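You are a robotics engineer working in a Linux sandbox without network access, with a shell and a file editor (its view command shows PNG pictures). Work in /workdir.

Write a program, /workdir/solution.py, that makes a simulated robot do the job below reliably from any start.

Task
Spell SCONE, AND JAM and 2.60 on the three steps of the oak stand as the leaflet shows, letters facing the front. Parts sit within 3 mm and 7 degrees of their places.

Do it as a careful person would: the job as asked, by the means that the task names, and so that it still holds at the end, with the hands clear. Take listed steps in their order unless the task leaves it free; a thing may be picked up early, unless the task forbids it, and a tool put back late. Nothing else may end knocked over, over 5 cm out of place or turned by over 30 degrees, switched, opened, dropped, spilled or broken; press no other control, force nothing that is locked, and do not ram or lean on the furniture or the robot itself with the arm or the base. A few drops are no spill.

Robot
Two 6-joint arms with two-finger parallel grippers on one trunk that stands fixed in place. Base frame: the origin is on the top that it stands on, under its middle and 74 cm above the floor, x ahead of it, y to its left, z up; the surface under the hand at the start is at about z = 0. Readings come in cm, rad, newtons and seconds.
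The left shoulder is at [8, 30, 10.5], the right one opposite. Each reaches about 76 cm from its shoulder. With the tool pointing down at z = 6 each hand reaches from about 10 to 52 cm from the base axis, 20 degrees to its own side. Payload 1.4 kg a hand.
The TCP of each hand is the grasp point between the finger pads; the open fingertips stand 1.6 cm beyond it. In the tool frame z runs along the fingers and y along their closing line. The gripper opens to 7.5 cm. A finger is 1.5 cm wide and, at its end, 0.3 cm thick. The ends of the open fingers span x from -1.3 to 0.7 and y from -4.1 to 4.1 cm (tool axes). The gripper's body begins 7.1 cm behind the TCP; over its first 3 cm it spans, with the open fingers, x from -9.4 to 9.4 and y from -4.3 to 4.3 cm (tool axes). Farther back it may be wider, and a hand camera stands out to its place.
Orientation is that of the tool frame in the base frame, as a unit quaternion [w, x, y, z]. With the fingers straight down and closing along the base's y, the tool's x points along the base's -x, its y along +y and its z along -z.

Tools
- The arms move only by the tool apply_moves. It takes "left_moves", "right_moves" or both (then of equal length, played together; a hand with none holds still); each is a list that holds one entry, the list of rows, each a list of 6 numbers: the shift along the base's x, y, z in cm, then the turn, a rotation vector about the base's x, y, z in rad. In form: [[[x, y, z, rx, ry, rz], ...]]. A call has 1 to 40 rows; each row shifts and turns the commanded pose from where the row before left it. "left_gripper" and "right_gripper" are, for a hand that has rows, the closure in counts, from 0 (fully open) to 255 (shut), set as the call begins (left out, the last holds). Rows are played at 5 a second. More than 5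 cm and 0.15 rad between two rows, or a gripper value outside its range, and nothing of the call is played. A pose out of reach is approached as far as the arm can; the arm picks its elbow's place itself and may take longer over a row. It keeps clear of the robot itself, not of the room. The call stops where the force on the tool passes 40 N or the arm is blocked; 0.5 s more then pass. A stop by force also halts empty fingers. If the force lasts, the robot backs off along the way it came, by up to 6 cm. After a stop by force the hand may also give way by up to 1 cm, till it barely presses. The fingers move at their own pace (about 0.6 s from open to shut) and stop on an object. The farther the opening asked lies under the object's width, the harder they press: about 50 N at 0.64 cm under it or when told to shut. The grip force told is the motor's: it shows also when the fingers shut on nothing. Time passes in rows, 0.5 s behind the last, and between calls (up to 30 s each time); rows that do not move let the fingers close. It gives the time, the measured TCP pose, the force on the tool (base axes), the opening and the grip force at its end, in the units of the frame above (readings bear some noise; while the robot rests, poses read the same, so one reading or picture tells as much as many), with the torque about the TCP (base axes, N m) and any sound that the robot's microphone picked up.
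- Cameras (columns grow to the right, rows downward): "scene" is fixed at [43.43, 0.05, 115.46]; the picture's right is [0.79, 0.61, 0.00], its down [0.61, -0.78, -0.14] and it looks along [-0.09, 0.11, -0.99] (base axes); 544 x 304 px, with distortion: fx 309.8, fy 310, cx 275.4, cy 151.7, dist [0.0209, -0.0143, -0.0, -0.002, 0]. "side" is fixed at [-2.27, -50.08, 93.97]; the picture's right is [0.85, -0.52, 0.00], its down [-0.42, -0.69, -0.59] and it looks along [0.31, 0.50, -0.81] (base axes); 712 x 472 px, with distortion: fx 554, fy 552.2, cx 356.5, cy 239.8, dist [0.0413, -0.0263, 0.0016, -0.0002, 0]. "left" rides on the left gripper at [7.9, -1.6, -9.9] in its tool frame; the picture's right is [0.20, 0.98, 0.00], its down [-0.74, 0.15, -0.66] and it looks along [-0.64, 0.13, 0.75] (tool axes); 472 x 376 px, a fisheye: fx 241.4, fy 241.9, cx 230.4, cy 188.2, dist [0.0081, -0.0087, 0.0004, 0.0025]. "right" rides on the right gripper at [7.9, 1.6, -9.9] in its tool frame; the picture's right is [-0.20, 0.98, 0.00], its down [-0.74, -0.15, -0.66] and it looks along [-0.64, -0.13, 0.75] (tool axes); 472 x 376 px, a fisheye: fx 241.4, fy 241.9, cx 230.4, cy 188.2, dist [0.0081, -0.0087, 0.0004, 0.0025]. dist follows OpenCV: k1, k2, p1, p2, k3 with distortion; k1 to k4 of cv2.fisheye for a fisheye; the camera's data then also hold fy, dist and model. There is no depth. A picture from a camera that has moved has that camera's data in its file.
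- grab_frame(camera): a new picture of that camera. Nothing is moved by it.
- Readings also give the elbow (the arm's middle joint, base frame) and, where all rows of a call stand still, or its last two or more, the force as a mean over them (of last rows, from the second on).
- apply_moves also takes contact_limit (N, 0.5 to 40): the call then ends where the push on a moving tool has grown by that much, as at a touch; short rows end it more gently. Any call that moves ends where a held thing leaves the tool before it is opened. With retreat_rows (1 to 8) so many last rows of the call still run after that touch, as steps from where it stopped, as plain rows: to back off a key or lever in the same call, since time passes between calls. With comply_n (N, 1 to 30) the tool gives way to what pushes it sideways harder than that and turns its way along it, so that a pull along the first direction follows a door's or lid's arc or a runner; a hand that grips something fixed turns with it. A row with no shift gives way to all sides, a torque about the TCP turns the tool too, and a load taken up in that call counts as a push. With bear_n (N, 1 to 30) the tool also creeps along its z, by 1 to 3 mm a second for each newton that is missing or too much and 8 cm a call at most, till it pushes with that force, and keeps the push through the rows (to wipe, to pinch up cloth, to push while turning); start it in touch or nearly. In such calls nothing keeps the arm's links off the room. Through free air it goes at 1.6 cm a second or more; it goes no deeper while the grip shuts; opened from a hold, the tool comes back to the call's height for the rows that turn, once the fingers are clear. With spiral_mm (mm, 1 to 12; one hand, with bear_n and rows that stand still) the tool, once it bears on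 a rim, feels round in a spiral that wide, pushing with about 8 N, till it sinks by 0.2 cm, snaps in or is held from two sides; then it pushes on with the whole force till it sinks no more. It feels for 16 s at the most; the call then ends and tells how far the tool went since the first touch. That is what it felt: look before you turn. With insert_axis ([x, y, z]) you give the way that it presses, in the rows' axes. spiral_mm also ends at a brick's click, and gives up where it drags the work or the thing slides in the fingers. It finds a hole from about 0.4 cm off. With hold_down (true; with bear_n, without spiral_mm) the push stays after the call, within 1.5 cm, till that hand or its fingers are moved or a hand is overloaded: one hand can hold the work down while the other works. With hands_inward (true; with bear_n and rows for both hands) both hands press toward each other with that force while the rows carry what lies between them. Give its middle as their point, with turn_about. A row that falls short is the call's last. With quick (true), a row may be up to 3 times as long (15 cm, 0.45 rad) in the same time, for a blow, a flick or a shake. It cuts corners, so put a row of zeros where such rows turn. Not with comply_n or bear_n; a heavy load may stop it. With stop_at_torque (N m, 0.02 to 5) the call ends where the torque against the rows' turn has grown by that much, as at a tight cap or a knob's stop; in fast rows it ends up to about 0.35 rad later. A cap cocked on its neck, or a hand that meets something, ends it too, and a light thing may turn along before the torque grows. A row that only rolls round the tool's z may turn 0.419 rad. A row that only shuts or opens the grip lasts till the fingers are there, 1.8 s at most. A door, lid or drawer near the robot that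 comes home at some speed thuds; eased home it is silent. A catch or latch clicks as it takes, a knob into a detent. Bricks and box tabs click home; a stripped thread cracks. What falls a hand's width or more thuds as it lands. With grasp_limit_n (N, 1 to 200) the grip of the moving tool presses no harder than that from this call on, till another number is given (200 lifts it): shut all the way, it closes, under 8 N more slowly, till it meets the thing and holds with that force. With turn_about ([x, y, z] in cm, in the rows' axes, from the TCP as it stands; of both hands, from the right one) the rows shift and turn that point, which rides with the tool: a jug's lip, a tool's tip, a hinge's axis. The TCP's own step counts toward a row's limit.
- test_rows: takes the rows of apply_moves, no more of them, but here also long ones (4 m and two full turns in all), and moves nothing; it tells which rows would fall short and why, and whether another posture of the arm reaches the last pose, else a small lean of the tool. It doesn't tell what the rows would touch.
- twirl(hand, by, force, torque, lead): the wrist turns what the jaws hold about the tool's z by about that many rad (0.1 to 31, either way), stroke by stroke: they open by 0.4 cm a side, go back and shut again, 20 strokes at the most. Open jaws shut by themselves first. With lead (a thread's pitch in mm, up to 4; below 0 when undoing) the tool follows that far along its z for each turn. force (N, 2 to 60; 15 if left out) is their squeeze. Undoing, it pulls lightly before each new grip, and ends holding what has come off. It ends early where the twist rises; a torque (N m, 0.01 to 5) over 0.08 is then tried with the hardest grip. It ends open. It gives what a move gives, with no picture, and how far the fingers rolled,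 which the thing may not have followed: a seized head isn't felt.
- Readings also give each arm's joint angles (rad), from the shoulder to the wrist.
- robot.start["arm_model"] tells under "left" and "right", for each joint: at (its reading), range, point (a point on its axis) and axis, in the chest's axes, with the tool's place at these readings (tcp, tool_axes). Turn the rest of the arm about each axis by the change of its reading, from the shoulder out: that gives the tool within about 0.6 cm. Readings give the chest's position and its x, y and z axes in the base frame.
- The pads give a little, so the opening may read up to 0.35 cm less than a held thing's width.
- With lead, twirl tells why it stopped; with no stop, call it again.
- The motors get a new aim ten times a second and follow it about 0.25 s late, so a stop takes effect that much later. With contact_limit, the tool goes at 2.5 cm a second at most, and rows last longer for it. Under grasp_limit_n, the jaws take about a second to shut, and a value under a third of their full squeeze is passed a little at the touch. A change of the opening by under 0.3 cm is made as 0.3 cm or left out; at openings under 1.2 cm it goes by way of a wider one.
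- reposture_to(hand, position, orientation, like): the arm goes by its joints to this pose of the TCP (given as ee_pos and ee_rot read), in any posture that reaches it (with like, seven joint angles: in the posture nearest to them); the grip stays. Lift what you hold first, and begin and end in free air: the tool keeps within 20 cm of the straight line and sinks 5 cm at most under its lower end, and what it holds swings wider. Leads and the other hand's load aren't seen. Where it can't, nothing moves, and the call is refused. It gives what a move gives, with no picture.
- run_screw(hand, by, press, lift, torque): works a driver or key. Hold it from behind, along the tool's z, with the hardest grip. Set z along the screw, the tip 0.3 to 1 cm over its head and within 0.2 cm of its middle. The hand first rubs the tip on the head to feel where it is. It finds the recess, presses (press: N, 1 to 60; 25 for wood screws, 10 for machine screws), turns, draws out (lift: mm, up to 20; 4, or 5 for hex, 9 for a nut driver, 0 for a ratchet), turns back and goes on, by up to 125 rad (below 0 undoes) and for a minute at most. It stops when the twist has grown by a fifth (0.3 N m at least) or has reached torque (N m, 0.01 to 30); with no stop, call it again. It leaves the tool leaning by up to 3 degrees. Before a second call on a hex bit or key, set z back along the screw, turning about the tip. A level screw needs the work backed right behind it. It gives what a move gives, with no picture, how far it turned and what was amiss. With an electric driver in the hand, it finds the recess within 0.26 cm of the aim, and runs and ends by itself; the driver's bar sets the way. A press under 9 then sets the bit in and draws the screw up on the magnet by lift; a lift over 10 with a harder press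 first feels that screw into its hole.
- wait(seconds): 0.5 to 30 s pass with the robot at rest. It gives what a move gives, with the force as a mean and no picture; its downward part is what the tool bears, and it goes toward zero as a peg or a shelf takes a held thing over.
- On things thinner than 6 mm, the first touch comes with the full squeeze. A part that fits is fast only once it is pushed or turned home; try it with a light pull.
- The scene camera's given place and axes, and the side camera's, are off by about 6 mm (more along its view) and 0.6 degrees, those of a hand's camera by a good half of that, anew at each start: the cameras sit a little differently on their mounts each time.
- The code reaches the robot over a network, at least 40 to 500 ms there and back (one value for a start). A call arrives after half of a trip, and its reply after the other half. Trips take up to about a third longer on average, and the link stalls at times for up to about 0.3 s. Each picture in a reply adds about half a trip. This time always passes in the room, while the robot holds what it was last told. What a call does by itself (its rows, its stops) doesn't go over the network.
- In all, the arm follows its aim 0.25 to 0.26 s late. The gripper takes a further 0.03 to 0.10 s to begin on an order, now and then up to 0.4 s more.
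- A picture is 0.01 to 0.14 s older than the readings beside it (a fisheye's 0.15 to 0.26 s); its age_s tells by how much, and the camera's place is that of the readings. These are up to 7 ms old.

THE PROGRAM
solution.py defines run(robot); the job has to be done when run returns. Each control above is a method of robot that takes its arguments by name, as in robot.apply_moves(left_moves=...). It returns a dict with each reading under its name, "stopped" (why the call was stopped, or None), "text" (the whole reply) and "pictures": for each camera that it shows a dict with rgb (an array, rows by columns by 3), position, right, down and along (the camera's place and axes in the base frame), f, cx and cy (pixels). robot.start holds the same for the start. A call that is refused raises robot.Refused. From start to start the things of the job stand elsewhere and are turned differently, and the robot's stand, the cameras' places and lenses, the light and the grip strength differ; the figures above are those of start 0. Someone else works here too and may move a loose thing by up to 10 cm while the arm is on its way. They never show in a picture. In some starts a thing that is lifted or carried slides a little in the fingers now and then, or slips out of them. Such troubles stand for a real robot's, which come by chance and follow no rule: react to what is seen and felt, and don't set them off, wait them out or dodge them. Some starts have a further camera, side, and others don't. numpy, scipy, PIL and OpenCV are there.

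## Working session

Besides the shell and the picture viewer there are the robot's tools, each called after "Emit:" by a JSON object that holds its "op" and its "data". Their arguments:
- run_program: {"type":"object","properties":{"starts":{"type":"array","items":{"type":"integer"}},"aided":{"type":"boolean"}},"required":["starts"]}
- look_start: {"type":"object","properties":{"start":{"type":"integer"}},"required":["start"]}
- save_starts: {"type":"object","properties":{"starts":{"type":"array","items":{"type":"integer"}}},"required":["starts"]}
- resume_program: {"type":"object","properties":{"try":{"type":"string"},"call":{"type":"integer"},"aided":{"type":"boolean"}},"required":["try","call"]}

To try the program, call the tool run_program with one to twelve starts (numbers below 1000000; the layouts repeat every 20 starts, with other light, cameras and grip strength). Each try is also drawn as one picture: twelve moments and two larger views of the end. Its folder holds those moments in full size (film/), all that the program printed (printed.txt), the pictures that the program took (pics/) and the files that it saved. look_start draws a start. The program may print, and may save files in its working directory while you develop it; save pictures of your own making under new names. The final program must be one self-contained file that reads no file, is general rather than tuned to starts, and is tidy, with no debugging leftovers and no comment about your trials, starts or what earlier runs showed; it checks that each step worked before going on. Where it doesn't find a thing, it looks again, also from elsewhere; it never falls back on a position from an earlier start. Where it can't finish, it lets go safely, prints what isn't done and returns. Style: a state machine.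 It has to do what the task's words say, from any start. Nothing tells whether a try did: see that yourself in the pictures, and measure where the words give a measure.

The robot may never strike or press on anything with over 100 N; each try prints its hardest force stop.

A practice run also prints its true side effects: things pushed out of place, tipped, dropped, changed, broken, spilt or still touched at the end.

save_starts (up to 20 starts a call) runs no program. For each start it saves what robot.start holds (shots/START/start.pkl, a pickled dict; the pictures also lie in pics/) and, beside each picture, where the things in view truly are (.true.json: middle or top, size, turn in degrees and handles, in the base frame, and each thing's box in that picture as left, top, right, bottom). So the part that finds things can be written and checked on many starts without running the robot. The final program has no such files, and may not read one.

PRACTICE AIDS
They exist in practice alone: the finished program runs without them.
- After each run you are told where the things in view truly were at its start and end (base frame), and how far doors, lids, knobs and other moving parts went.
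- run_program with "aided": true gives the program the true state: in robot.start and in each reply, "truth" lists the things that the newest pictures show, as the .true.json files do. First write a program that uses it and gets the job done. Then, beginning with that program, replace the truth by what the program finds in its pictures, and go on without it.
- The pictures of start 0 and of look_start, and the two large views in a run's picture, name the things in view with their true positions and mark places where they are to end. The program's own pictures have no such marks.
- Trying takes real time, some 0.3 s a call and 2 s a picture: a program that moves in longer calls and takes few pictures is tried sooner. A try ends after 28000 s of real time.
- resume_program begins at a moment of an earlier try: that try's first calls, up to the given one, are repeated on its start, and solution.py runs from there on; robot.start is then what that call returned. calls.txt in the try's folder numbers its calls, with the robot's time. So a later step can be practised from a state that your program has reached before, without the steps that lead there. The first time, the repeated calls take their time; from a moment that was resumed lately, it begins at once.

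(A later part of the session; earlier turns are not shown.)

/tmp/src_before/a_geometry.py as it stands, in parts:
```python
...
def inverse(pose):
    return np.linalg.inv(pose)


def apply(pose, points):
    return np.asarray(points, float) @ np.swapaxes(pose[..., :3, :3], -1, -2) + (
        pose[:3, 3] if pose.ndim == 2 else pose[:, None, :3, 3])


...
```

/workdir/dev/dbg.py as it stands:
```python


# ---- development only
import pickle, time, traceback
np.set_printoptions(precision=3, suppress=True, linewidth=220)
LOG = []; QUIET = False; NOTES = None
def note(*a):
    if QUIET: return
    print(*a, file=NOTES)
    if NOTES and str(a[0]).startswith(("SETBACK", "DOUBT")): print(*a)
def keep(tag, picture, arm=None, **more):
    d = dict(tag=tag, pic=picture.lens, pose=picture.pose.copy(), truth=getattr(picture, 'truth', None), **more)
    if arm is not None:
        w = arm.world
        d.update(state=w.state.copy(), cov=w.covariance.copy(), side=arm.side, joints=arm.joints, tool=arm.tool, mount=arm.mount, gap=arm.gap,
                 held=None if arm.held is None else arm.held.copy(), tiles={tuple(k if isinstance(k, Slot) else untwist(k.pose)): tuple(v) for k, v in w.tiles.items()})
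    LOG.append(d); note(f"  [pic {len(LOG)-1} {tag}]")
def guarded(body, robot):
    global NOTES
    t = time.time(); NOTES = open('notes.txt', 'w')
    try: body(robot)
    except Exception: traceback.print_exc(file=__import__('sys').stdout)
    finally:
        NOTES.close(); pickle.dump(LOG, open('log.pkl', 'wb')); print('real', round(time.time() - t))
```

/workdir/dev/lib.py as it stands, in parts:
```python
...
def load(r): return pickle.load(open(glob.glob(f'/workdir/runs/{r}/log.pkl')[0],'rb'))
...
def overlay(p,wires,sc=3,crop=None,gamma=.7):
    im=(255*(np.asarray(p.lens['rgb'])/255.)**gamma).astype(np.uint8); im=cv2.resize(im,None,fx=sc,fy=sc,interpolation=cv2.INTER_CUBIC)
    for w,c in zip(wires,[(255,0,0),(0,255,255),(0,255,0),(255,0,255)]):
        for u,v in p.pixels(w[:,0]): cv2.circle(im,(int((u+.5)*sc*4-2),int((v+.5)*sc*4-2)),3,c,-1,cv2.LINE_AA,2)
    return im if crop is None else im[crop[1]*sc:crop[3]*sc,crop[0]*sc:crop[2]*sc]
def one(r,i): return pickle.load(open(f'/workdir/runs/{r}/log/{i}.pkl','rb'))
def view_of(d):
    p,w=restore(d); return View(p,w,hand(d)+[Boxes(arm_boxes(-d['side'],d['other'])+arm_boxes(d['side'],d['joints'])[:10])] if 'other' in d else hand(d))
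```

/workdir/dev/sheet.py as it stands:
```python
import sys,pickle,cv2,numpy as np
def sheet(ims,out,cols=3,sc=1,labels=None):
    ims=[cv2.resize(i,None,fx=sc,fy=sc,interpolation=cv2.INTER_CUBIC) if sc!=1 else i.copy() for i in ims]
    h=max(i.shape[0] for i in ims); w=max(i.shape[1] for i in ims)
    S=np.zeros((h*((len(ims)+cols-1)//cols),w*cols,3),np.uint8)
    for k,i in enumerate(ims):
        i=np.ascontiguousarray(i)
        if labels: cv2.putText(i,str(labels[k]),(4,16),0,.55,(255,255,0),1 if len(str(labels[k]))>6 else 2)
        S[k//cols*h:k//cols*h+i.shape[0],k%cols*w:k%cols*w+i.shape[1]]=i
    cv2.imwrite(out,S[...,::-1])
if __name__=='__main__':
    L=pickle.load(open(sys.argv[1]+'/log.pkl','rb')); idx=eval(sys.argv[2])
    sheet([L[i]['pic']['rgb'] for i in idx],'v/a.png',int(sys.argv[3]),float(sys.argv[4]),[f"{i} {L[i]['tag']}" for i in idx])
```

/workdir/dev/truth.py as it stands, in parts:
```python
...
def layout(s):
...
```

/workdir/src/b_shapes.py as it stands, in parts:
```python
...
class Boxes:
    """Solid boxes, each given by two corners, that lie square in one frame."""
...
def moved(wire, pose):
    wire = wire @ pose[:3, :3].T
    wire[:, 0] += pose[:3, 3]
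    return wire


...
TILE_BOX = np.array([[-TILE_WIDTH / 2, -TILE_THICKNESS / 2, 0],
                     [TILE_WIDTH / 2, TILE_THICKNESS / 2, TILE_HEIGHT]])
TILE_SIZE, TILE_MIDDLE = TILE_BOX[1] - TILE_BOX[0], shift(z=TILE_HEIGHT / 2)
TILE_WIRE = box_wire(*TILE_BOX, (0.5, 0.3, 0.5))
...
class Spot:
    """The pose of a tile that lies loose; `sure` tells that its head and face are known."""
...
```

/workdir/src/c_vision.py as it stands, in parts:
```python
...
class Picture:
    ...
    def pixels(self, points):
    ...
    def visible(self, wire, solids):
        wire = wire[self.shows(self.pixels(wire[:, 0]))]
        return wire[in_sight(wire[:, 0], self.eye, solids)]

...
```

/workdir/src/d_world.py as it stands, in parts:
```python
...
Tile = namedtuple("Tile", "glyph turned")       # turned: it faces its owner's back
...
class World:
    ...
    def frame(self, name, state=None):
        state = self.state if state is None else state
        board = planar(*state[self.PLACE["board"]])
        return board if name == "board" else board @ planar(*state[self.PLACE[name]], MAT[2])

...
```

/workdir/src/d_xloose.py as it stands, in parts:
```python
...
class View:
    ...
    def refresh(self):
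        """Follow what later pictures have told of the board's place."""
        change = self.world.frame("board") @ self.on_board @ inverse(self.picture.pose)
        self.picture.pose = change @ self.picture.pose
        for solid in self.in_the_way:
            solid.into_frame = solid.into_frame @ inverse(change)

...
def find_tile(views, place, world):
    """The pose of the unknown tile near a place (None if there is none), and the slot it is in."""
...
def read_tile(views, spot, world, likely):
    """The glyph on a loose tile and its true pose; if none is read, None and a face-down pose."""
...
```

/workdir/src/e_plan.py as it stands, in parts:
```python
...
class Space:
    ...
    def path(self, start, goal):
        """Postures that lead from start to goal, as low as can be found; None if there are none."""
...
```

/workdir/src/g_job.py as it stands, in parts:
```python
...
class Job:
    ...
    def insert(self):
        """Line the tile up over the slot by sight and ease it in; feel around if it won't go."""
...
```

```bash
cd /workdir && export OMP_NUM_THREADS=1 OPENBLAS_NUM_THREADS=1; cat dev/truth.py; python3 - <<'EOF'
import sys; sys.path.insert(0,'dev')
from lib import *
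E=pickle.load(open('runs/022_start300/episodes.pkl','rb'))
print(E[0]); d=one('022_start300',E[0]['pics'][0]); print([ (t['name']) for t in d['truth']]); print([t for t in d['truth'] if 'tile' not in t['name'] or 'board' in t['name']])
EOF
```

```text
import json,glob,numpy as np
from base import *
def layout(s):
    th={}
    for f in glob.glob(f'shots/{s}/pics/*.true.json'):
        for t in json.load(open(f))['things']: th[(t['name'],tuple(t['centre']))]=t
    st=[t for t in th.values() if 'stand' in t['name']][0]
    g=lambda n:np.array([t['centre'] for t in th.values() if t['name']==n][0])
    c,j,m,six,two=g('letter c tile'),g('letter j tile'),g('letter m tile'),g('figure six tile'),g('figure two tile')
    d=six-m; yaw=np.arctan2(d[1],d[0]); R=rz(yaw); o=(m+six)/2+R@[0,8.5,0]; o[2]=0
    return pose(rz(np.radians(st['yaw'])),[*st['centre'][:2],1]),pose(R,o)
{'kind': 'slot', 'glyph': 'J', 'true': {'name': 'letter j tile', 'centre': [30.8, -4.1, 8.8], 'size': [3.2, 0.9, 5.6], 'yaw': -171.0, 'tilt': 0, 'foot_top_z': [6.0, 11.6]}, 'place': array([30.715, -4.633,  8.133]), 'pics': [10, 11, 12, 13]}
['oak letter stand', 'letter a tile', 'letter a tile', 'letter c tile', 'letter d tile', 'letter e tile', 'letter j tile', 'letter m tile', 'letter n tile', 'letter n tile', 'letter o tile', 'letter s tile', 'figure nought tile', 'figure two tile', 'figure six tile', 'letter tile board']
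[{'name': 'oak letter stand', 'centre': [34.6, -4.0, 10.8], 'size': [29.0, 16.6, 19.6], 'yaw': -171.0, 'tilt': 0, 'foot_top_z': [1.0, 20.6]}, {'name': 'letter tile board', 'centre': [36.7, 0.9, 1.1], 'size': [84.0, 30.0, 2.2], 'yaw': -90.0, 'tilt': 0, 'foot_top_z': [0.0, 2.2]}]
```

```bash
cd /workdir && cat > dev/t_find.py <<'EOF'
# evaluate find_tile on the episodes of run 022: t_find.py part parts [kind]
import sys,os; sys.path.insert(0,'dev')
from lib import *
import lib
from truth import layout
MSG=[]; lib.note=lambda *a: MSG.append(a)
def episodes():
    out=[]
    for r in sorted(glob.glob('runs/022_*')):
        if os.path.exists(r+'/episodes.pkl'):
            out+=[(r[5:],k,e) for k,e in enumerate(pickle.load(open(r+'/episodes.pkl','rb'))) if len(e['pics'])>1]
    return out
def setup(r,e,n=3):
    D=[one(r,i) for i in e['pics'][:n]]; V=[view_of(d) for d in D]; w=V[-1].world
    for v in V: v.world=w; v.refresh()
    S,B=layout(int(r.split('start')[1])%20); c=np.array(e['true']['centre'])
    onstand=np.abs(apply(inverse(S),c)[:2]/(16,10)).max()<1
    true=apply(w.frame('stand')@inverse(S),c) if onstand else apply(w.frame('board')@inverse(B),c)
    return V,w,true
if __name__=='__main__':
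    for r,k,e in episodes()[int(sys.argv[1])::int(sys.argv[2])]:
        if len(sys.argv)>3 and e['kind']!=sys.argv[3]: continue
        V,w,true=setup(r,e); MSG.clear(); t=time.time()
        m,slot=find_tile(V,true+np.random.default_rng(k).normal(size=3)*.5,w)
        f=[a for a in MSG if a[0].strip()=='find'][0]; o=[a for a in MSG if a[0].strip()=='options'][0]
        g=None
        if m is not None:
            spot=Spot(inverse(w.frame('board'))@m@inverse(TILE_MIDDLE)); w.tiles[spot]=Tile('A',False); g=read_tile(V,spot,w,e['glyph'])[0]
        print(r[9:],k,e['kind'],e['glyph'],g or '-','z',e['true']['centre'][2],'tilt',e['true']['tilt'],'err',(f[3]-true).round(1),'up',np.abs(f[4]).round(2),'merit',np.round(f[1],1),'slot' if slot else '',o[1].round(1),flush=True)
EOF
export OMP_NUM_THREADS=1 OPENBLAS_NUM_THREADS=1; nohup python3 dev/t_find.py 0 1 > /tmp/find0.txt 2>&1 &
sleep 20; cat /tmp/find0.txt
```

```text
210 0 drop O O z 2.0 tilt 80 err [-0.  -0.  -0.1] up [0.16 0.97 0.17] merit [25.8]  [25.8 23.1]
210 1 drop M M z 2.6 tilt 90 err [ 0.  -0.1  0. ] up [1. 0. 0.] merit [14.4]  [14.8 15. ]
```

Emit:
{"op": "run_program", "data": {"starts": [402,407,410,411,416,413]}}

```text
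start 402: the program ran to its end; ended at 831 s after 318 calls; force stops 0; side effects: none; picture: runs/023_start402/film.png
truly, at the start (base frame, cm): oak letter stand middle [33.7, 1.3, 10.8], turned -91.0 degrees; letter a tile middle [45.1, 36.3, 3.8], turned -91.0 degrees; letter a tile middle [45.0, 30.1, 3.8], turned -91.0 degrees; letter c tile middle [44.9, 23.9, 3.8], turned -91.0 degrees; letter d tile middle [36.6, 36.4, 3.8], turned -91.0 degrees; letter e tile middle [36.5, 30.2, 3.8], turned -91.0 degrees; letter j tile middle [36.4, 24.0, 3.8], turned -91.0 degrees; letter m tile middle [28.1, 36.5, 3.8], turned -91.0 degrees; letter n tile middle [28.0, 30.3, 3.8], turned -91.0 degrees; letter n tile middle [27.9, 24.1, 3.8], turned -91.0 degrees; letter o tile middle [44.3, -21.7, 3.8], turned -91.0 degrees; letter s tile middle [44.2, -34.1, 3.8], turned -91.0 degrees; figure nought tile middle [35.8, -27.8, 3.8], turned -91.0 degrees; figure two tile middle [35.7, -34.0, 3.8], turned -91.0 degrees; figure six tile middle [27.2, -33.8, 3.8], turned -91.0 degrees; letter r tile middle [44.3, -27.9, 3.8], turned -91.0 degrees
truly, at the end (base frame, cm): oak letter stand middle [33.7, 1.3, 10.8], turned -91.0 degrees; letter a tile middle [33.3, 12.7, 8.8], turned -91.0 degrees; letter a tile middle [33.0, -6.3, 8.8], turned -91.0 degrees; letter c tile middle [38.4, 5.1, 12.6], turned -91.0 degrees; letter d tile middle [33.2, 5.1, 8.8], turned -91.0 degrees; letter e tile middle [38.3, -6.4, 12.6], turned -91.0 degrees; letter j tile middle [33.1, -2.5, 8.8], turned -91.0 degrees; letter m tile middle [33.0, -10.1, 8.8], turned -91.0 degrees; letter n tile middle [38.3, -2.6, 12.6], turned -91.0 degrees; letter n tile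 middle [33.3, 8.9, 8.8], turned -91.0 degrees; letter o tile middle [38.4, 1.2, 12.6], turned -91.0 degrees; letter s tile middle [38.5, 8.8, 12.6], turned -91.0 degrees; figure nought tile middle [27.9, -2.4, 5.0], turned -91.0 degrees; figure two tile middle [28.0, 5.1, 5.0], turned -91.0 degrees; figure six tile middle [28.0, 1.4, 5.0], turned -91.0 degrees; figure five tile middle [27.3, -27.6, 3.8], turned -91.0 degrees
Setback in carry: the hand was stopped: stopped in row 21 (right hand): the held thing left the tool; the commanded pose is now the measured one
real 1290

start 407: the program ran to its end; ended at 769 s after 299 calls; force stops 0; side effects: none; picture: runs/023_start407/film.png
truly, at the start (base frame, cm): oak letter stand middle [34.9, -2.8, 10.8], turned -164.0 degrees; letter a tile middle [45.0, 35.2, 3.8], turned -90.0 degrees; letter a tile middle [45.0, 29.0, 3.8], turned -90.0 degrees; letter c tile middle [45.0, 22.8, 3.8], turned -90.0 degrees; letter d tile middle [36.5, 35.2, 3.8], turned -90.0 degrees; letter e tile middle [36.5, 29.0, 3.8], turned -90.0 degrees; letter j tile middle [36.5, 22.8, 3.8], turned -90.0 degrees; letter m tile middle [28.0, 35.2, 3.8], turned -90.0 degrees; letter n tile middle [28.0, 29.0, 3.8], turned -90.0 degrees; letter n tile middle [28.0, 22.8, 3.8], turned -90.0 degrees; letter o tile middle [45.0, -22.8, 3.8], turned -90.0 degrees; letter s tile middle [45.0, -35.2, 3.8], turned -90.0 degrees; figure nought tile middle [36.5, -29.0, 3.8], turned -90.0 degrees; figure two tile middle [36.5, -35.2, 3.8], turned -90.0 degrees; figure six tile middle [28.0, -35.2, 3.8], turned -90.0 degrees; letter r tile middle [45.0, -29.0, 3.8], turned -90.0 degrees
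truly, at the end (base frame, cm): oak letter stand middle [34.9, -2.8, 10.8], turned -164.0 degrees; letter a tile middle [45.7, 0.9, 8.8], turned -163.0 degrees; letter a tile middle [27.5, -4.4, 8.8], turned -164.0 degrees; letter c tile middle [39.9, -6.2, 12.6], turned -164.0 degrees; letter d tile middle [38.5, -1.2, 8.8], turned -164.0 degrees; letter e tile middle [29.0, -9.4, 12.6], turned -164.0 degrees; letter j tile middle [31.1, -3.4, 8.8], turned -164.0 degrees; letter m tile middle [23.9, -5.5, 8.8], turned -164.0 degrees; letter n tile middle [42.1, -0.1, 8.8], turned -164.0 degrees; letter n tile middle [32.6, -8.4, 12.6], turned -164.0 degrees; letter o tile middle [36.2, -7.3, 12.6], turned -164.0 degrees; letter s tile middle [43.6, -5.2, 12.6], turned -164.0 degrees; figure nought tile middle [29.7, 1.7, 5.0], turned -163.0 degrees; figure two tile middle [37.0, 3.8, 5.0], turned -164.0 degrees; figure six tile middle [33.4, 2.7, 5.0], turned -164.0 degrees; figure five tile middle [28.0, -29.0, 3.8], turned -90.0 degrees
real 1247

start 410: the program ran to its end; ended at 540 s after 236 calls; force stops 0; side effects: none; picture: runs/023_start410/film.png
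truly, at the start (base frame, cm): oak letter stand middle [34.6, 3.3, 10.8], turned -177.0 degrees; letter a tile middle [45.0, 45.2, 3.8], turned -90.0 degrees; letter a tile middle [45.0, 39.0, 3.8], turned -90.0 degrees; letter c tile middle [45.0, 32.8, 3.8], turned -90.0 degrees; letter d tile middle [36.5, 45.2, 3.8], turned -90.0 degrees; letter e tile middle [36.5, 39.0, 3.8], turned -90.0 degrees; letter j tile middle [36.5, 32.8, 3.8], turned -90.0 degrees; letter m tile middle [28.0, 45.2, 3.8], turned -90.0 degrees; letter n tile middle [28.0, 39.0, 3.8], turned -90.0 degrees; letter n tile middle [28.0, 32.8, 3.8], turned -90.0 degrees; letter o tile middle [45.0, -12.8, 3.8], turned -90.0 degrees; letter s tile middle [45.0, -25.2, 3.8], turned -90.0 degrees; figure nought tile middle [36.5, -19.0, 3.8], turned -90.0 degrees; figure two tile middle [36.5, -25.2, 3.8], turned -90.0 degrees; figure six tile middle [28.0, -25.2, 3.8], turned -90.0 degrees; letter r tile middle [45.0, -19.0, 3.8], turned -90.0 degrees
truly, at the end (base frame, cm): oak letter stand middle [34.6, 3.3, 10.8], turned -177.0 degrees; letter a tile middle [46.0, 4.4, 8.8], turned -177.0 degrees; letter a tile middle [27.0, 3.4, 8.8], turned -177.0 degrees; letter c tile middle [38.7, -1.2, 12.6], turned -177.0 degrees; letter d tile middle [38.4, 4.0, 8.8], turned -177.0 degrees; letter e tile middle [27.3, -1.8, 12.6], turned -177.0 degrees; letter j tile middle [30.8, 3.6, 8.8], turned -177.0 degrees; letter m tile middle [23.3, 3.3, 8.8], turned -177.0 degrees; letter n tile middle [31.1, -1.6, 12.6], turned -177.0 degrees; letter n tile middle [42.2, 4.2, 8.8], turned -177.0 degrees; letter o tile middle [34.8, -1.4, 12.6], turned -177.0 degrees; letter s tile middle [42.5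, -1.0, 12.6], turned -177.0 degrees; figure nought tile middle [30.6, 8.8, 5.0], turned -177.0 degrees; figure two tile middle [38.2, 9.3, 5.0], turned -177.0 degrees; figure six tile middle [34.4, 9.1, 5.0], turned -177.0 degrees; figure five tile middle [28.0, -19.0, 3.8], turned -90.0 degrees
real 833

start 411: the program ran to its end; ended at 668 s after 264 calls; force stops 0; side effects: none; picture: runs/023_start411/film.png
truly, at the start (base frame, cm): oak letter stand middle [33.4, 6.1, 10.8], turned -91.0 degrees; letter a tile middle [45.0, 41.1, 3.8], turned -91.0 degrees; letter a tile middle [44.9, 34.9, 3.8], turned -91.0 degrees; letter c tile middle [44.8, 28.7, 3.8], turned -91.0 degrees; letter d tile middle [36.5, 41.2, 3.8], turned -91.0 degrees; letter e tile middle [36.4, 35.0, 3.8], turned -91.0 degrees; letter j tile middle [36.3, 28.8, 3.8], turned -91.0 degrees; letter m tile middle [28.0, 41.4, 3.8], turned -91.0 degrees; letter n tile middle [27.9, 35.2, 3.8], turned -91.0 degrees; letter n tile middle [27.8, 29.0, 3.8], turned -91.0 degrees; letter o tile middle [43.9, -16.9, 3.8], turned -91.0 degrees; letter s tile middle [43.7, -29.3, 3.8], turned -91.0 degrees; figure nought tile middle [35.3, -22.9, 3.8], turned -91.0 degrees; figure two tile middle [35.2, -29.1, 3.8], turned -91.0 degrees; figure six tile middle [26.7, -29.0, 3.8], turned -91.0 degrees; letter r tile middle [43.8, -23.1, 3.8], turned -91.0 degrees
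truly, at the end (base frame, cm): oak letter stand middle [33.4, 6.1, 10.8], turned -91.0 degrees; letter a tile middle [33.1, 17.6, 8.8], turned -91.0 degrees; letter a tile middle [32.7, -1.5, 8.8], turned -91.0 degrees; letter c tile middle [38.2, 9.8, 12.6], turned -91.0 degrees; letter d tile middle [33.0, 10.0, 8.8], turned -91.0 degrees; letter e tile middle [37.9, -1.6, 12.6], turned -91.0 degrees; letter j tile middle [32.8, 2.3, 8.8], turned -91.0 degrees; letter m tile middle [32.7, -5.2, 8.8], turned -91.0 degrees; letter n tile middle [33.0, 13.7, 8.8], turned -91.0 degrees; letter n tile middle [38.0, 2.3, 12.6], turned -91.0 degrees; letter o tile middle [38.1, 6.0, 12.6], turned -91.0 degrees; letter s tile middle [38.2, 13.6, 12.6], turned -91.0 degrees; figure nought tile middle [27.6, 2.4, 5.0], turned -91.0 degrees; figure two tile middle [27.8, 10.0, 5.0], turned -91.0 degrees; figure six tile middle [27.7, 6.2, 5.0], turned -91.0 degrees; figure five tile middle [26.8, -22.8, 3.8], turned -91.0 degrees
real 1020

start 416: the program ran to its end; ended at 690 s after 265 calls; force stops 0; side effects: none; picture: runs/023_start416/film.png
truly, at the start (base frame, cm): oak letter stand middle [33.0, 4.6, 10.8], turned -91.0 degrees; letter a tile middle [44.9, 39.5, 3.8], turned -91.0 degrees; letter a tile middle [44.7, 33.3, 3.8], turned -91.0 degrees; letter c tile middle [44.6, 27.1, 3.8], turned -91.0 degrees; letter d tile middle [36.4, 39.7, 3.8], turned -91.0 degrees; letter e tile middle [36.2, 33.5, 3.8], turned -91.0 degrees; letter j tile middle [36.1, 27.3, 3.8], turned -91.0 degrees; letter m tile middle [27.9, 40.0, 3.8], turned -91.0 degrees; letter n tile middle [27.7, 33.8, 3.8], turned -91.0 degrees; letter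 n tile middle [27.6, 27.6, 3.8], turned -91.0 degrees; letter o tile middle [43.4, -18.5, 3.8], turned -91.0 degrees; letter s tile middle [43.1, -30.9, 3.8], turned -91.0 degrees; figure nought tile middle [34.8, -24.4, 3.8], turned -91.0 degrees; figure two tile middle [34.6, -30.6, 3.8], turned -91.0 degrees; figure six tile middle [26.1, -30.4, 3.8], turned -91.0 degrees; letter r tile middle [43.2, -24.7, 3.8], turned -91.0 degrees
truly, at the end (base frame, cm): oak letter stand middle [33.0, 4.6, 10.8], turned -91.0 degrees; letter a tile middle [32.8, 16.0, 8.8], turned -91.0 degrees; letter a tile middle [32.3, -2.9, 8.8], turned -92.0 degrees; letter c tile middle [37.8, 8.3, 12.6], turned -91.0 degrees; letter d tile middle [32.6, 8.4, 8.8], turned -91.0 degrees; letter e tile middle [37.5, -3.1, 12.6], turned -91.0 degrees; letter j tile middle [32.4, 0.8, 8.8], turned -91.0 degrees; letter m tile middle [32.2, -6.8, 8.8], turned -91.0 degrees; letter n tile middle [32.7, 12.2, 8.8], turned -91.0 degrees; letter n tile middle [37.6, 0.7, 12.6], turned -91.0 degrees; letter o tile middle [37.7, 4.5, 12.6], turned -91.0 degrees; letter s tile middle [37.9, 12.0, 12.6], turned -92.0 degrees; figure nought tile middle [27.2, 0.9, 5.0], turned -91.0 degrees; figure two tile middle [27.4, 8.5, 5.0], turned -91.0 degrees; figure five tile middle [26.3, -24.2, 3.8], turned -91.0 degrees; figure four tile middle [26.4, -18.0, 3.8], turned -91.0 degrees
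Setback in carry: the hand was stopped: stopped in row 4 (left hand): the held thing left the tool; the commanded pose is now the measured one
real 1063

start 413: the program ran to its end; ended at 711 s after 299 calls; force stops 0; side effects: none; picture: runs/023_start413/film.png
truly, at the start (base frame, cm): oak letter stand middle [34.0, 0.0, 10.8], turned -90.0 degrees; letter a tile middle [45.0, 35.2, 3.8], turned -90.0 degrees; letter a tile middle [45.0, 29.0, 3.8], turned -90.0 degrees; letter c tile middle [45.0, 22.8, 3.8], turned -90.0 degrees; letter d tile middle [36.5, 35.2, 3.8], turned -90.0 degrees; letter e tile middle [36.5, 29.0, 3.8], turned -90.0 degrees; letter j tile middle [36.5, 22.8, 3.8], turned -90.0 degrees; letter m tile middle [28.0, 35.2, 3.8], turned -90.0 degrees; letter n tile middle [28.0, 29.0, 3.8], turned -90.0 degrees; letter n tile middle [28.0, 22.8, 3.8], turned -90.0 degrees; letter o tile middle [45.0, -22.8, 3.8], turned -90.0 degrees; letter s tile middle [45.0, -35.2, 3.8], turned -90.0 degrees; figure nought tile middle [36.5, -29.0, 3.8], turned -90.0 degrees; figure two tile middle [36.5, -35.2, 3.8], turned -90.0 degrees; figure six tile middle [28.0, -35.2, 3.8], turned -90.0 degrees; letter r tile middle [45.0, -29.0, 3.8], turned -90.0 degrees
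truly, at the end (base frame, cm): oak letter stand middle [34.0, 0.0, 10.8], turned -90.0 degrees; letter a tile middle [33.5, 11.4, 8.8], turned -90.0 degrees; letter a tile middle [33.5, -7.6, 8.8], turned -90.0 degrees; letter c tile middle [38.7, 3.8, 12.6], turned -90.0 degrees; letter d tile middle [33.5, 3.8, 8.8], turned -90.0 degrees; letter e tile middle [38.7, -7.6, 12.6], turned -90.0 degrees; letter j tile middle [33.5, -3.8, 8.8], turned -89.0 degrees; letter m tile middle [33.5, -11.4, 8.8], turned -90.0 degrees; letter n tile middle [38.7, -3.8, 12.6], turned -90.0 degrees; letter n tile middle [33.5, 7.6, 8.8], turned -90.0 degrees; letter o tile middle [38.7, 0.0, 12.6], turned -90.0 degrees; letter s tile middle [38.7, 7.6, 12.6], turned -90.0 degrees; figure nought tile middle [28.3, -3.8, 5.0], turned -90.0 degrees; figure two tile middle [28.3, 3.8, 5.0], turned -90.0 degrees; figure six tile middle [28.2, 0.0, 5.0], turned -90.0 degrees; figure five tile middle [28.0, -29.0, 3.8], turned -90.0 degrees
Setback in carry: the hand was stopped: stopped in row 19 (left hand): the held thing left the tool; the commanded pose is now the measured one
real 1123
```

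```bash
cd /workdir; cat /tmp/find0.txt; grep -v "^  >\|arrival\|^   path" runs/023_start416/notes.txt | tail -50 | cut -c1-170
```

```text
210 0 drop O O z 2.0 tilt 80 err [-0.  -0.  -0.1] up [0.16 0.97 0.17] merit [25.8]  [25.8 23.1]
210 1 drop M M z 2.6 tilt 90 err [ 0.  -0.1  0. ] up [1. 0. 0.] merit [14.4]  [14.8 15. ]
210 2 drop D D z 2.6 tilt 90 err [ 0.1 -0.1  0. ] up [1. 0. 0.] merit [14.6]  [15.  15.3]
210 3 drop C C z 2.6 tilt 90 err [ 0.1 -0.1  0. ] up [1. 0. 0.] merit [15.5]  [15.7 16.2]
210 4 drop S S z 0.4 tilt 90 err [-0.   0.1  0. ] up [0. 1. 0.] merit [15.3]  [15.3 15.9]
210 5 drop J J z 6.4 tilt 0 err [ 0.1 -0.   0. ] up [0. 0. 1.] merit [16.6]  [ 16.8  17.3  -5.1 -11.7 -17.8 -24.3]
300 0 slot J J z 8.8 tilt 0 err [-0. -0.  0.] up [0. 0. 1.] merit [12.3] slot [  8.3   8.3 -12.5  14.  -15.9]
300 1 drop M M z 2.6 tilt 90 err [ 0.1 -0.1  0. ] up [1. 0. 0.] merit [16.4]  [16.5 17.1]
300 2 drop O - z 1.4 tilt 90 err [0.1 0.  0. ] up [0. 1. 0.] merit [27.4]  [27.9 28.5]
300 3 drop 0 0 z 12.8 tilt 90 err [0.3 0.  0. ] up [1. 0. 0.] merit [11.2]  [11.4 11.7 -5.4 -6.6]
300 4 drop 6 6 z 2.6 tilt 90 err [ 0.1 -0.   0. ] up [1. 0. 0.] merit [15.7]  [ 15.9  16.3 -14.6]
300 5 drop E - z 2.3 tilt 90 err [ 1.1  0.5 -0.9] up [0. 1. 0.] merit [28.1]  [28.5 29.3]
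301 0 slot D D z 8.8 tilt 0 err [-0.  -0.1  0. ] up [0. 0. 1.] merit [10.2] slot [  4.7   4.7 -22.   11.6 -18.5]
301 1 drop E - z 3.5 tilt 66 err [0.  0.2 0.3] up [1. 0. 0.] merit [4.4]  [ 4.6  4.6 -1. ]
301 2 drop S - z 2.0 tilt 90 err [-0.  -0.1  0.1] up [0.41 0.91 0.02] merit [21.1]  [21.1 13.9]
301 3 drop M - z 2.6 tilt 90 err [0.  0.1 0. ] up [1. 0. 0.] merit [12.2]  [12.4 12.8 -0.4]
301 4 drop 6 6 z 4.0 tilt 90 err [-0.   0.1  0. ] up [0. 1. 0.] merit [21.1]  [21.5 22.  -1.7 11.8]
301 5 drop 2 - z 5.0 tilt 0 err [ 0.9 -6.1 -3. ] up [0.38 0.92 0.  ] merit [14.]  [14.   4.6  1. ]
302 0 drop J - z 2.5 tilt 90 err [0.  0.  0.1] up [0.82 0.57 0.  ] merit [25.5]  [ 25.5  18.9 -18.8]
302 1 drop 0 - z 1.4 tilt 90 err [-0.  0.  0.] up [0. 1. 0.] merit [27.3]  [27.5 28.4]
303 0 drop J - z 2.9 tilt 121 err [0.1 0.  0.2] up [0.15 0.84 0.53] merit [19.5]  [ 19.5   7.4 -24. ]
303 1 drop E - z 2.1 tilt 90 err [0.  0.1 0.2] up [0.63 0.78 0.01] merit [12.4]  [12.4  8.6 -2.6]
303 2 drop M - z 9.0 tilt 90 err [0.1 0.  0. ] up [1. 0. 0.] merit [16.7]  [16.9 17.4  3.2  2.1]
303 3 slot 6 6 z 5.0 tilt 0 err [ 0.   0.1 -0. ] up [0. 0. 1.] merit [7.9] slot [ 8.4  7.6  9.  -9.8]
303 4 drop 2 2 z 2.6 tilt 90 err [0.1 0.1 0. ] up [1. 0. 0.] merit [12.9]  [13.  13.4]
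303 5 drop C - z 1.4 tilt 90 err [ 0. -0.  0.] up [0. 1. 0.] merit [24.1]  [24.  25.1]
303 6 drop S - z 2.3 tilt 74 err [ 0.1 -0.1 -0. ] up [0.08 0.96 0.28] merit [10.]  [10.   3.1 -6.6]
305 0 slot J J z 8.8 tilt 0 err [-0.   0.1  0. ] up [0. 0. 1.] merit [13.9] slot [  8.6   7.9 -20.5  15.8 -25.5]
305 1 drop 0 0 z 1.4 tilt 90 err [0.1 0.1 0. ] up [0. 1. 0.] merit [29.5]  [29.7 30.7]
305 2 drop M - z 1.4 tilt 90 err [0.1 0.1 0. ] up [0. 1. 0.] merit [16.]  [16.1 16.7 -4.9]
305 3 drop C - z 1.4 tilt 90 err [0.1 0.  0. ] up [0. 1. 0.] merit [24.4]  [24.5 25.4]
305 4 drop 2 2 z 1.4 tilt 90 err [0.  0.1 0. ] up [0. 1. 0.] merit [24.3]  [24.5 25.4]
305 5 drop O - z 3.7 tilt 157 err [ 0.1  1.3 -0.6] up [0.93 0.32 0.18] merit [4.8]  [  4.8   3.8 -13.2]
305 6 drop E E z 2.1 tilt 76 err [ 0.1 -0.  -0. ] up [0.01 0.97 0.24] merit [17.]  [17.  10.7]
305 7 slot 6 - z 5.0 tilt 0 err [1.9 2.8 0.1] up [0.83 0.33 0.46] merit [2.5]  [  2.5   0.3 -11.8  -2.  -13.2]
306 0 slot O - z 5.0 tilt 0 err [-0. -0.  0.] up [0. 0. 1.] merit [1.7] slot [  0.7  -0.5   1.9 -17.5]
306 1 drop 0 - z 2.6 tilt 90 err [0.1 0.  0. ] up [1. 0. 0.] merit [12.7]  [13.  13.2]
306 2 slot E E z 12.6 tilt 0 err [-0.   0.1 -0. ] up [0. 0. 1.] merit [15.6] slot [ 10.   10.5 -24.7  17.7 -15.3]
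306 3 drop D - z 7.8 tilt 90 err [ 0. -0.  0.] up [0. 1. 0.] merit [29.7]  [ 30.1  30.9 -11.4  -1.5  -8.5 -11. ]
306 4 drop C C z 2.0 tilt 90 err [0. 0. 0.] up [0.36 0.93 0.01] merit [24.7]  [24.7 23.5]
306 5 slot S S z 5.0 tilt 0 err [ 0. -0.  0.] up [0. 0. 1.] merit [4.2] slot [  1.1   1.1   4.8 -14.1]
308 0 drop M - z 2.1 tilt 106 err [-0.   0.1  0.1] up [0.01 0.96 0.28] merit [31.9]  [31.9 17.6 -8.3]
308 1 drop 2 - z 2.6 tilt 90 err [ 0.1 -0.1  0. ] up [1. 0. 0.] merit [17.1]  [17.2 17.8]
308 2 drop E E z 1.4 tilt 90 err [ 0. -0.  0.] up [0. 1. 0.] merit [24.5]  [24.6 25.5]
308 3 drop D D z 4.0 tilt 90 err [ 0.1 -0.   0. ] up [0. 1. 0.] merit [23.7]  [23.8 24.7 -9.5  5.6]
308 4 slot O O z 12.6 tilt 0 err [-0. -0. -0.] up [0. 0. 1.] merit [3.9] slot [  1.7   1.6  -9.5   4.5 -13.1]
308 5 drop 6 - z 1.4 tilt 90 err [ 0.1 -0.1  0. ] up [0. 1. 0.] merit [30.4]  [30.6 31.7]
308 6 drop S - z 2.4 tilt 106 err [0. 0. 0.] up [0.17 0.95 0.28] merit [19.5]  [ 19.5  14.4 -10. ]
308 7 drop J - z 2.1 tilt 90 err [ 0.1 -0.   0. ] up [0.45 0.89 0.01] merit [15.7]  [15.7 12.8]
309 0 drop 2 2 z 2.1 tilt 75 err [-0.1 -0.  -0. ] up [0.01 0.98 0.21] merit [25.1]  [25.1 18.9]
309 1 drop D - z 2.2 tilt 109 err [-0.1 -0.   0.1] up [0.03 0.95 0.32] merit [15.3]  [15.3  9.7]
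309 2 drop M M z 2.6 tilt 90 err [ 0.  -0.1  0. ] up [1. 0. 0.] merit [10.5]  [10.6 10.9]
309 3 drop 6 - z 2.6 tilt 90 err [ 0.1 -0.1  0. ] up [1. 0. 0.] merit [15.5]  [15.5 16.2]
309 4 drop 0 - z 2.1 tilt 74 err [-0.1 -0.   0.1] up [0.01 0.96 0.26] merit [21.8]  [21.8 15. ]
309 5 drop O O z 3.8 tilt 0 err [ 0.1 -0.   0. ] up [0. 0. 1.] merit [5.6]  [ 5.6  5.9 -8.1]
309 6 drop C - z 11.6 tilt 90 err [ 0.1 -0.1  0. ] up [0. 1. 0.] merit [32.2]  [ 32.5  33.5 -15.2  -6.4  -6.7]
309 7 drop E E z 9.0 tilt 90 err [ 0.1 -0.   0. ] up [1. 0. 0.] merit [14.4]  [14.6 15.  -3.8 -8.2]
311 0 drop M - z 4.0 tilt 90 err [ 0.1 -0.1  0. ] up [0. 1. 0.] merit [31.9]  [ 32.3  33.2 -10.8   3.9 -11.2]
311 1 drop 2 2 z 1.0 tilt 90 err [-0.1 -1.6 -0. ] up [0.37 0.93 0.01] merit [26.1]  [26.1 20.9]
311 2 drop C - z 1.4 tilt 90 err [0. 0. 0.] up [0. 1. 0.] merit [21.5]  [21.8 22.4]
311 3 slot 0 - z 5.0 tilt 0 err [1.  5.9 0.2] up [1. 0. 0.] merit [5.7]  [  1.7   5.9   0.8 -25.9]
311 4 drop O O z 2.6 tilt 90 err [ 0.3 -2.3  0. ] up [1. 0. 0.] merit [12.7]  [12.7 13.2]
311 5 drop E - z 2.2 tilt 99 err [-0.2 -0.1  0.4] up [0.92 0.39 0.  ] merit [15.2]  [15.2 12.2]
311 6 drop 6 6 z 1.4 tilt 90 err [-0.1 -0.1  0. ] up [0. 1. 0.] merit [26.3]  [26.3 27.4]
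311 7 drop S S z 2.6 tilt 90 err [0.1 0.1 0. ] up [1. 0. 0.] merit [15.6]  [15.6 16.3 -6. ]
312 0 drop 2 - z 5.1 tilt 108 err [0.1 0.1 0.1] up [1. 0. 0.] merit [14.3]  [14.7 14.9  8.5  0.1]
312 1 drop M - z 0.4 tilt 90 err [-0.  0.  0.] up [0. 1. 0.] merit [19.6]  [19.7 20.4]
312 2 drop D D z 3.8 tilt 0 err [ 0.1  0.  -0. ] up [0. 0. 1.] merit [11.7]  [11.8 12.1]
312 3 drop O - z 1.4 tilt 90 err [-0.   0.1  0. ] up [0. 1. 0.] merit [29.6]  [30.  30.8]
312 4 slot S S z 5.0 tilt 0 err [-0.   0.1  0. ] up [0. 0. 1.] merit [10.1] slot [  6.4   6.7 -10.7  11.5 -15.2]
312 5 drop E - z 2.6 tilt 90 err [ 0.1 -0.   0. ] up [1. 0. 0.] merit [13.1]  [13.4 13.7]
316 0 slot E E z 12.6 tilt 0 err [ 0.1  0.  -0. ] up [0. 0. 1.] merit [13.8] slot [ 10.8   9.5 -21.5  15.7 -17.7]
316 1 drop C C z 2.1 tilt 90 err [-0. -0. -0.] up [0.43 0.9  0.01] merit [28.1]  [28.1 22.6]
316 2 drop 0 0 z 2.1 tilt 90 err [-0.1  0.1  0.2] up [0.56 0.83 0.02] merit [26.4]  [26.4 17.9]
316 3 slot D D z 8.8 tilt 0 err [-0.  -0.1  0. ] up [0. 0. 1.] merit [11.7] slot [  7.    7.4  13.3 -11.5]
316 4 slot S S z 12.6 tilt 0 err [-0.1  0.  -0. ] up [0. 0. 1.] merit [9.4] slot [  5.6   5.8  -9.7  10.7 -19.1]
316 5 drop O O z 1.3 tilt 74 err [0.  0.2 0. ] up [0.07 0.96 0.29] merit [34.8]  [34.8 30.8]
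316 6 drop M - z 4.9 tilt 61 err [-0.  -0.2  0.3] up [1. 0. 0.] merit [12.1]  [12.3 12.6  4.7 -5.2]
316 7 drop J C z 3.8 tilt 0 err [-3.4  1.  -1.7] up [0.43 0.9  0.01] merit [19.]  [19.  15.6 -8.8]
STATE take
   board n=431 share=0.74 doubt=0.5 [-0.005  0.003  0.003 -0.212 -0.064 -0.146]
  [pic 81 board]
   tile n=96 51 54 [-0.006 -0.002 -0.029  0.079 -0.027  0.094]
   off [ 0.004 -0.009  0.006  0.016 -0.088 -0.126]
   board n=335 share=0.70 doubt=0.3 [-0.002  0.001 -0.    -0.061 -0.026 -0.033]
  [pic 82 glance]
   held [ 0.    -0.006  0.     0.061  0.    -0.052]
STATE carry
   lean [0.] [0.]
   stand n=200 share=0.65 doubt=0.5 [ 0.007  0.002  0.003 -0.059  0.336  0.051]
  [pic 83 stand]
   tile n=82 63 62 62 [0.    0.    0.003 0.064 0.029 0.077] [0.001 0.    0.003 0.066 0.029 0.078]
STATE insert
   stand n=138 share=0.61 doubt=0.2 [ 0.     0.001 -0.001 -0.05   0.059  0.032]
  [pic 84 stand]
   tile n=82 64 62 62 [-0.     0.003  0.004  0.092  0.02   0.107] [-0.     0.005  0.004  0.115  0.016  0.134]
   MISS [-0.02   0.223  0.593] (0, 0)
   DOWN [ 0.059  0.076 -0.595] [-0.5  0.7 -0.8]
   SEAT [ 0.041  0.022 -1.225] [0.8 0.8 0.5]
STATE release
   stand n=188 share=0.66 doubt=0.3 [ 0.001  0.001 -0.     0.044  0.026  0.046]
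  [pic 85 stand]
   tile n=93 54 61 [ 0.012  0.087  0.033  0.589 -0.161  1.264]
STATE choose
STATE inspect
   stand n=342 share=0.68 doubt=0.5 [ 0.003  0.    -0.001  0.154 -0.027  0.097]
   board n=305 share=0.81 doubt=0.1 [-0.     0.001 -0.001 -0.031 -0.013 -0.   ]
  [pic 86 glance]
   reads S 0.96
   reads C 0.97
   reads O 0.98
   reads N 0.96
   reads E 0.96
   reads A 0.97
   reads N 0.96
   reads D 0.95
   reads J 0.95
   reads A 0.96
   reads M 0.95
   reads 2 None
   reads 6 None
   reads 0 None
   stand n=369 share=0.66 doubt=0.4 [-0.    -0.     0.005 -0.04   0.116  0.106]
   board n=448 share=0.82 doubt=0.1 [-0.     0.002 -0.003  0.044 -0.036  0.007]
  [pic 87 glance]
   reads 2 0.96
   reads 6 0.96
   reads 0 0.95
STATE finish
```

View /workdir/runs/023_start416/film.png

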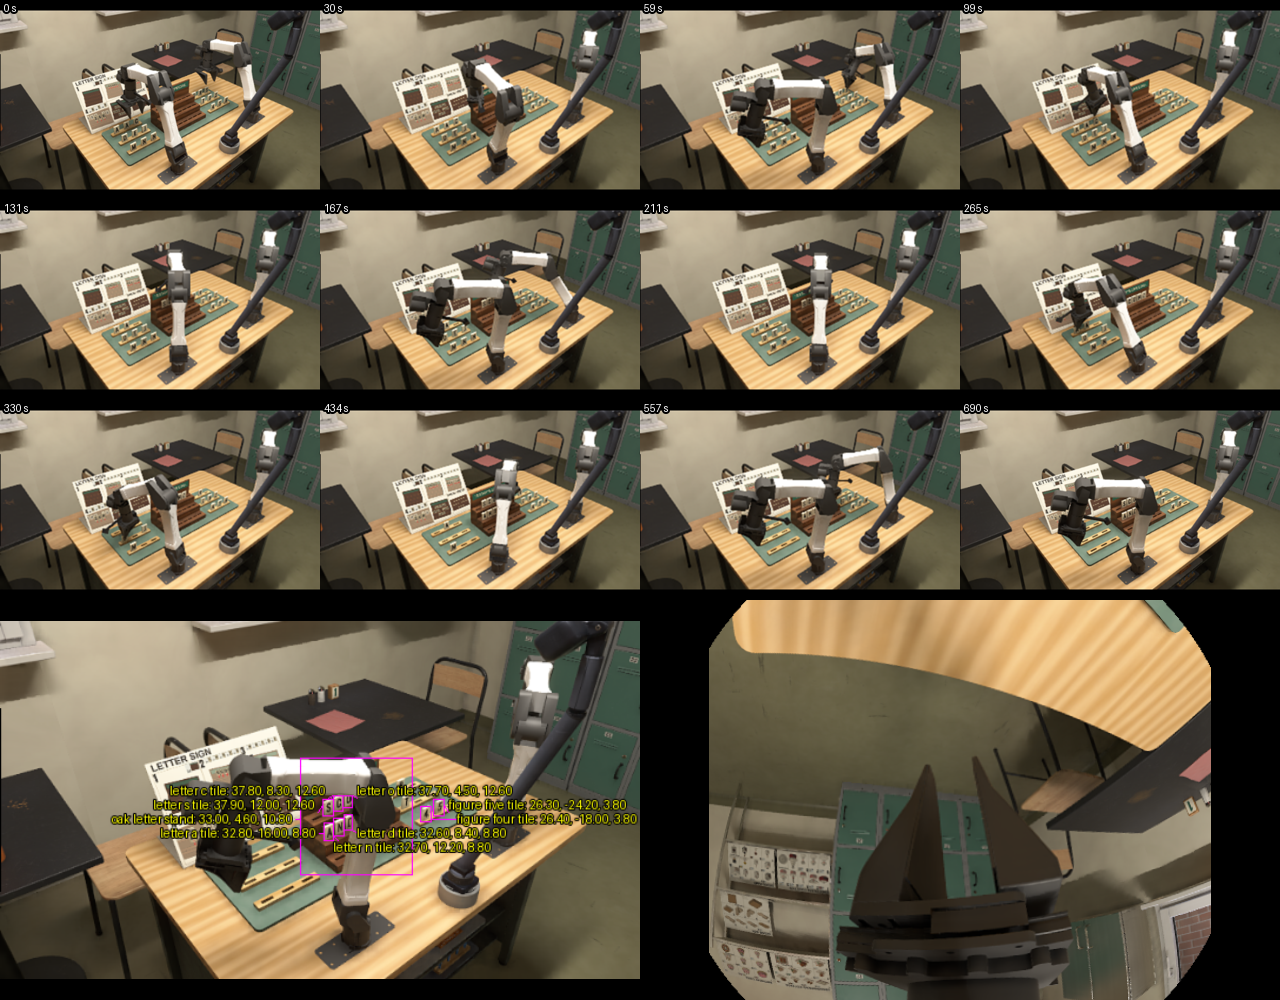

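```bash
cd /workdir && cat dev/v_like.py dev/sheet.py; cat > dev/v_find.py <<'EOF'
# v_find.py "[(start,k),..]": crops round the true place, picture with fitted wire + likeness
import sys; sys.path.insert(0,'dev')
from t_find import *
ims=[]
for s,k in eval(sys.argv[1]):
    r=f'022_start{s}'; e=pickle.load(open(f'runs/{r}/episodes.pkl','rb'))[k]
    V,w,true=setup(r,e); MSG.clear(); m,slot=find_tile(V,true,w)
    row=[]
    for v in V:
        p=v.picture; u=np.clip(p.pixels(true),(60,60),(411,315)).astype(int); crop=(u[0]-60,u[1]-60,u[0]+60,u[1]+60)
        wires=[p.visible(moved(TILE_WIRE,m@inverse(TILE_MIDDLE)),[Boxes(TILE_BOX,m@inverse(TILE_MIDDLE),-.1)])] if m is not None else []
        row.append(overlay(p,wires,2,crop,1.0))
        L=np.uint8(127+127*v.likeness[crop[1]:crop[3],crop[0]:crop[2]]); row.append(np.dstack([cv2.resize(L,(240,240))]*3))
    ims.append(np.hstack(row+[np.zeros((240,240,3),np.uint8)]*(6-len(row))))
cv2.imwrite('v/a.png',np.vstack(ims)[...,::-1])
EOF
export OMP_NUM_THREADS=1 OPENBLAS_NUM_THREADS=1; python3 dev/v_find.py "[(301,1),(305,5),(305,7),(306,0),(312,0),(316,6)]"
```

```text
import sys; sys.path.insert(0,'dev')
from lib import *
r=sys.argv[1]; ims=[];lab=[]
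for i in eval(sys.argv[2]):
    d=one(r,i); v=view_of(d); ims+= [np.asarray(d['pic']['rgb']), np.repeat(((v.likeness+1)*127)[...,None],3,2).astype(np.uint8)]; lab+=[str(i)]*2
sheet(ims,'v/a.png',4,1,lab)
import sys,pickle,cv2,numpy as np
def sheet(ims,out,cols=3,sc=1,labels=None):
    ims=[cv2.resize(i,None,fx=sc,fy=sc,interpolation=cv2.INTER_CUBIC) if sc!=1 else i.copy() for i in ims]
    h=max(i.shape[0] for i in ims); w=max(i.shape[1] for i in ims)
    S=np.zeros((h*((len(ims)+cols-1)//cols),w*cols,3),np.uint8)
    for k,i in enumerate(ims):
        i=np.ascontiguousarray(i)
        if labels: cv2.putText(i,str(labels[k]),(4,16),0,.55,(255,255,0),1 if len(str(labels[k]))>6 else 2)
        S[k//cols*h:k//cols*h+i.shape[0],k%cols*w:k%cols*w+i.shape[1]]=i
    cv2.imwrite(out,S[...,::-1])
if __name__=='__main__':
    L=pickle.load(open(sys.argv[1]+'/log.pkl','rb')); idx=eval(sys.argv[2])
    sheet([L[i]['pic']['rgb'] for i in idx],'v/a.png',int(sys.argv[3]),float(sys.argv[4]),[f"{i} {L[i]['tag']}" for i in idx])
```

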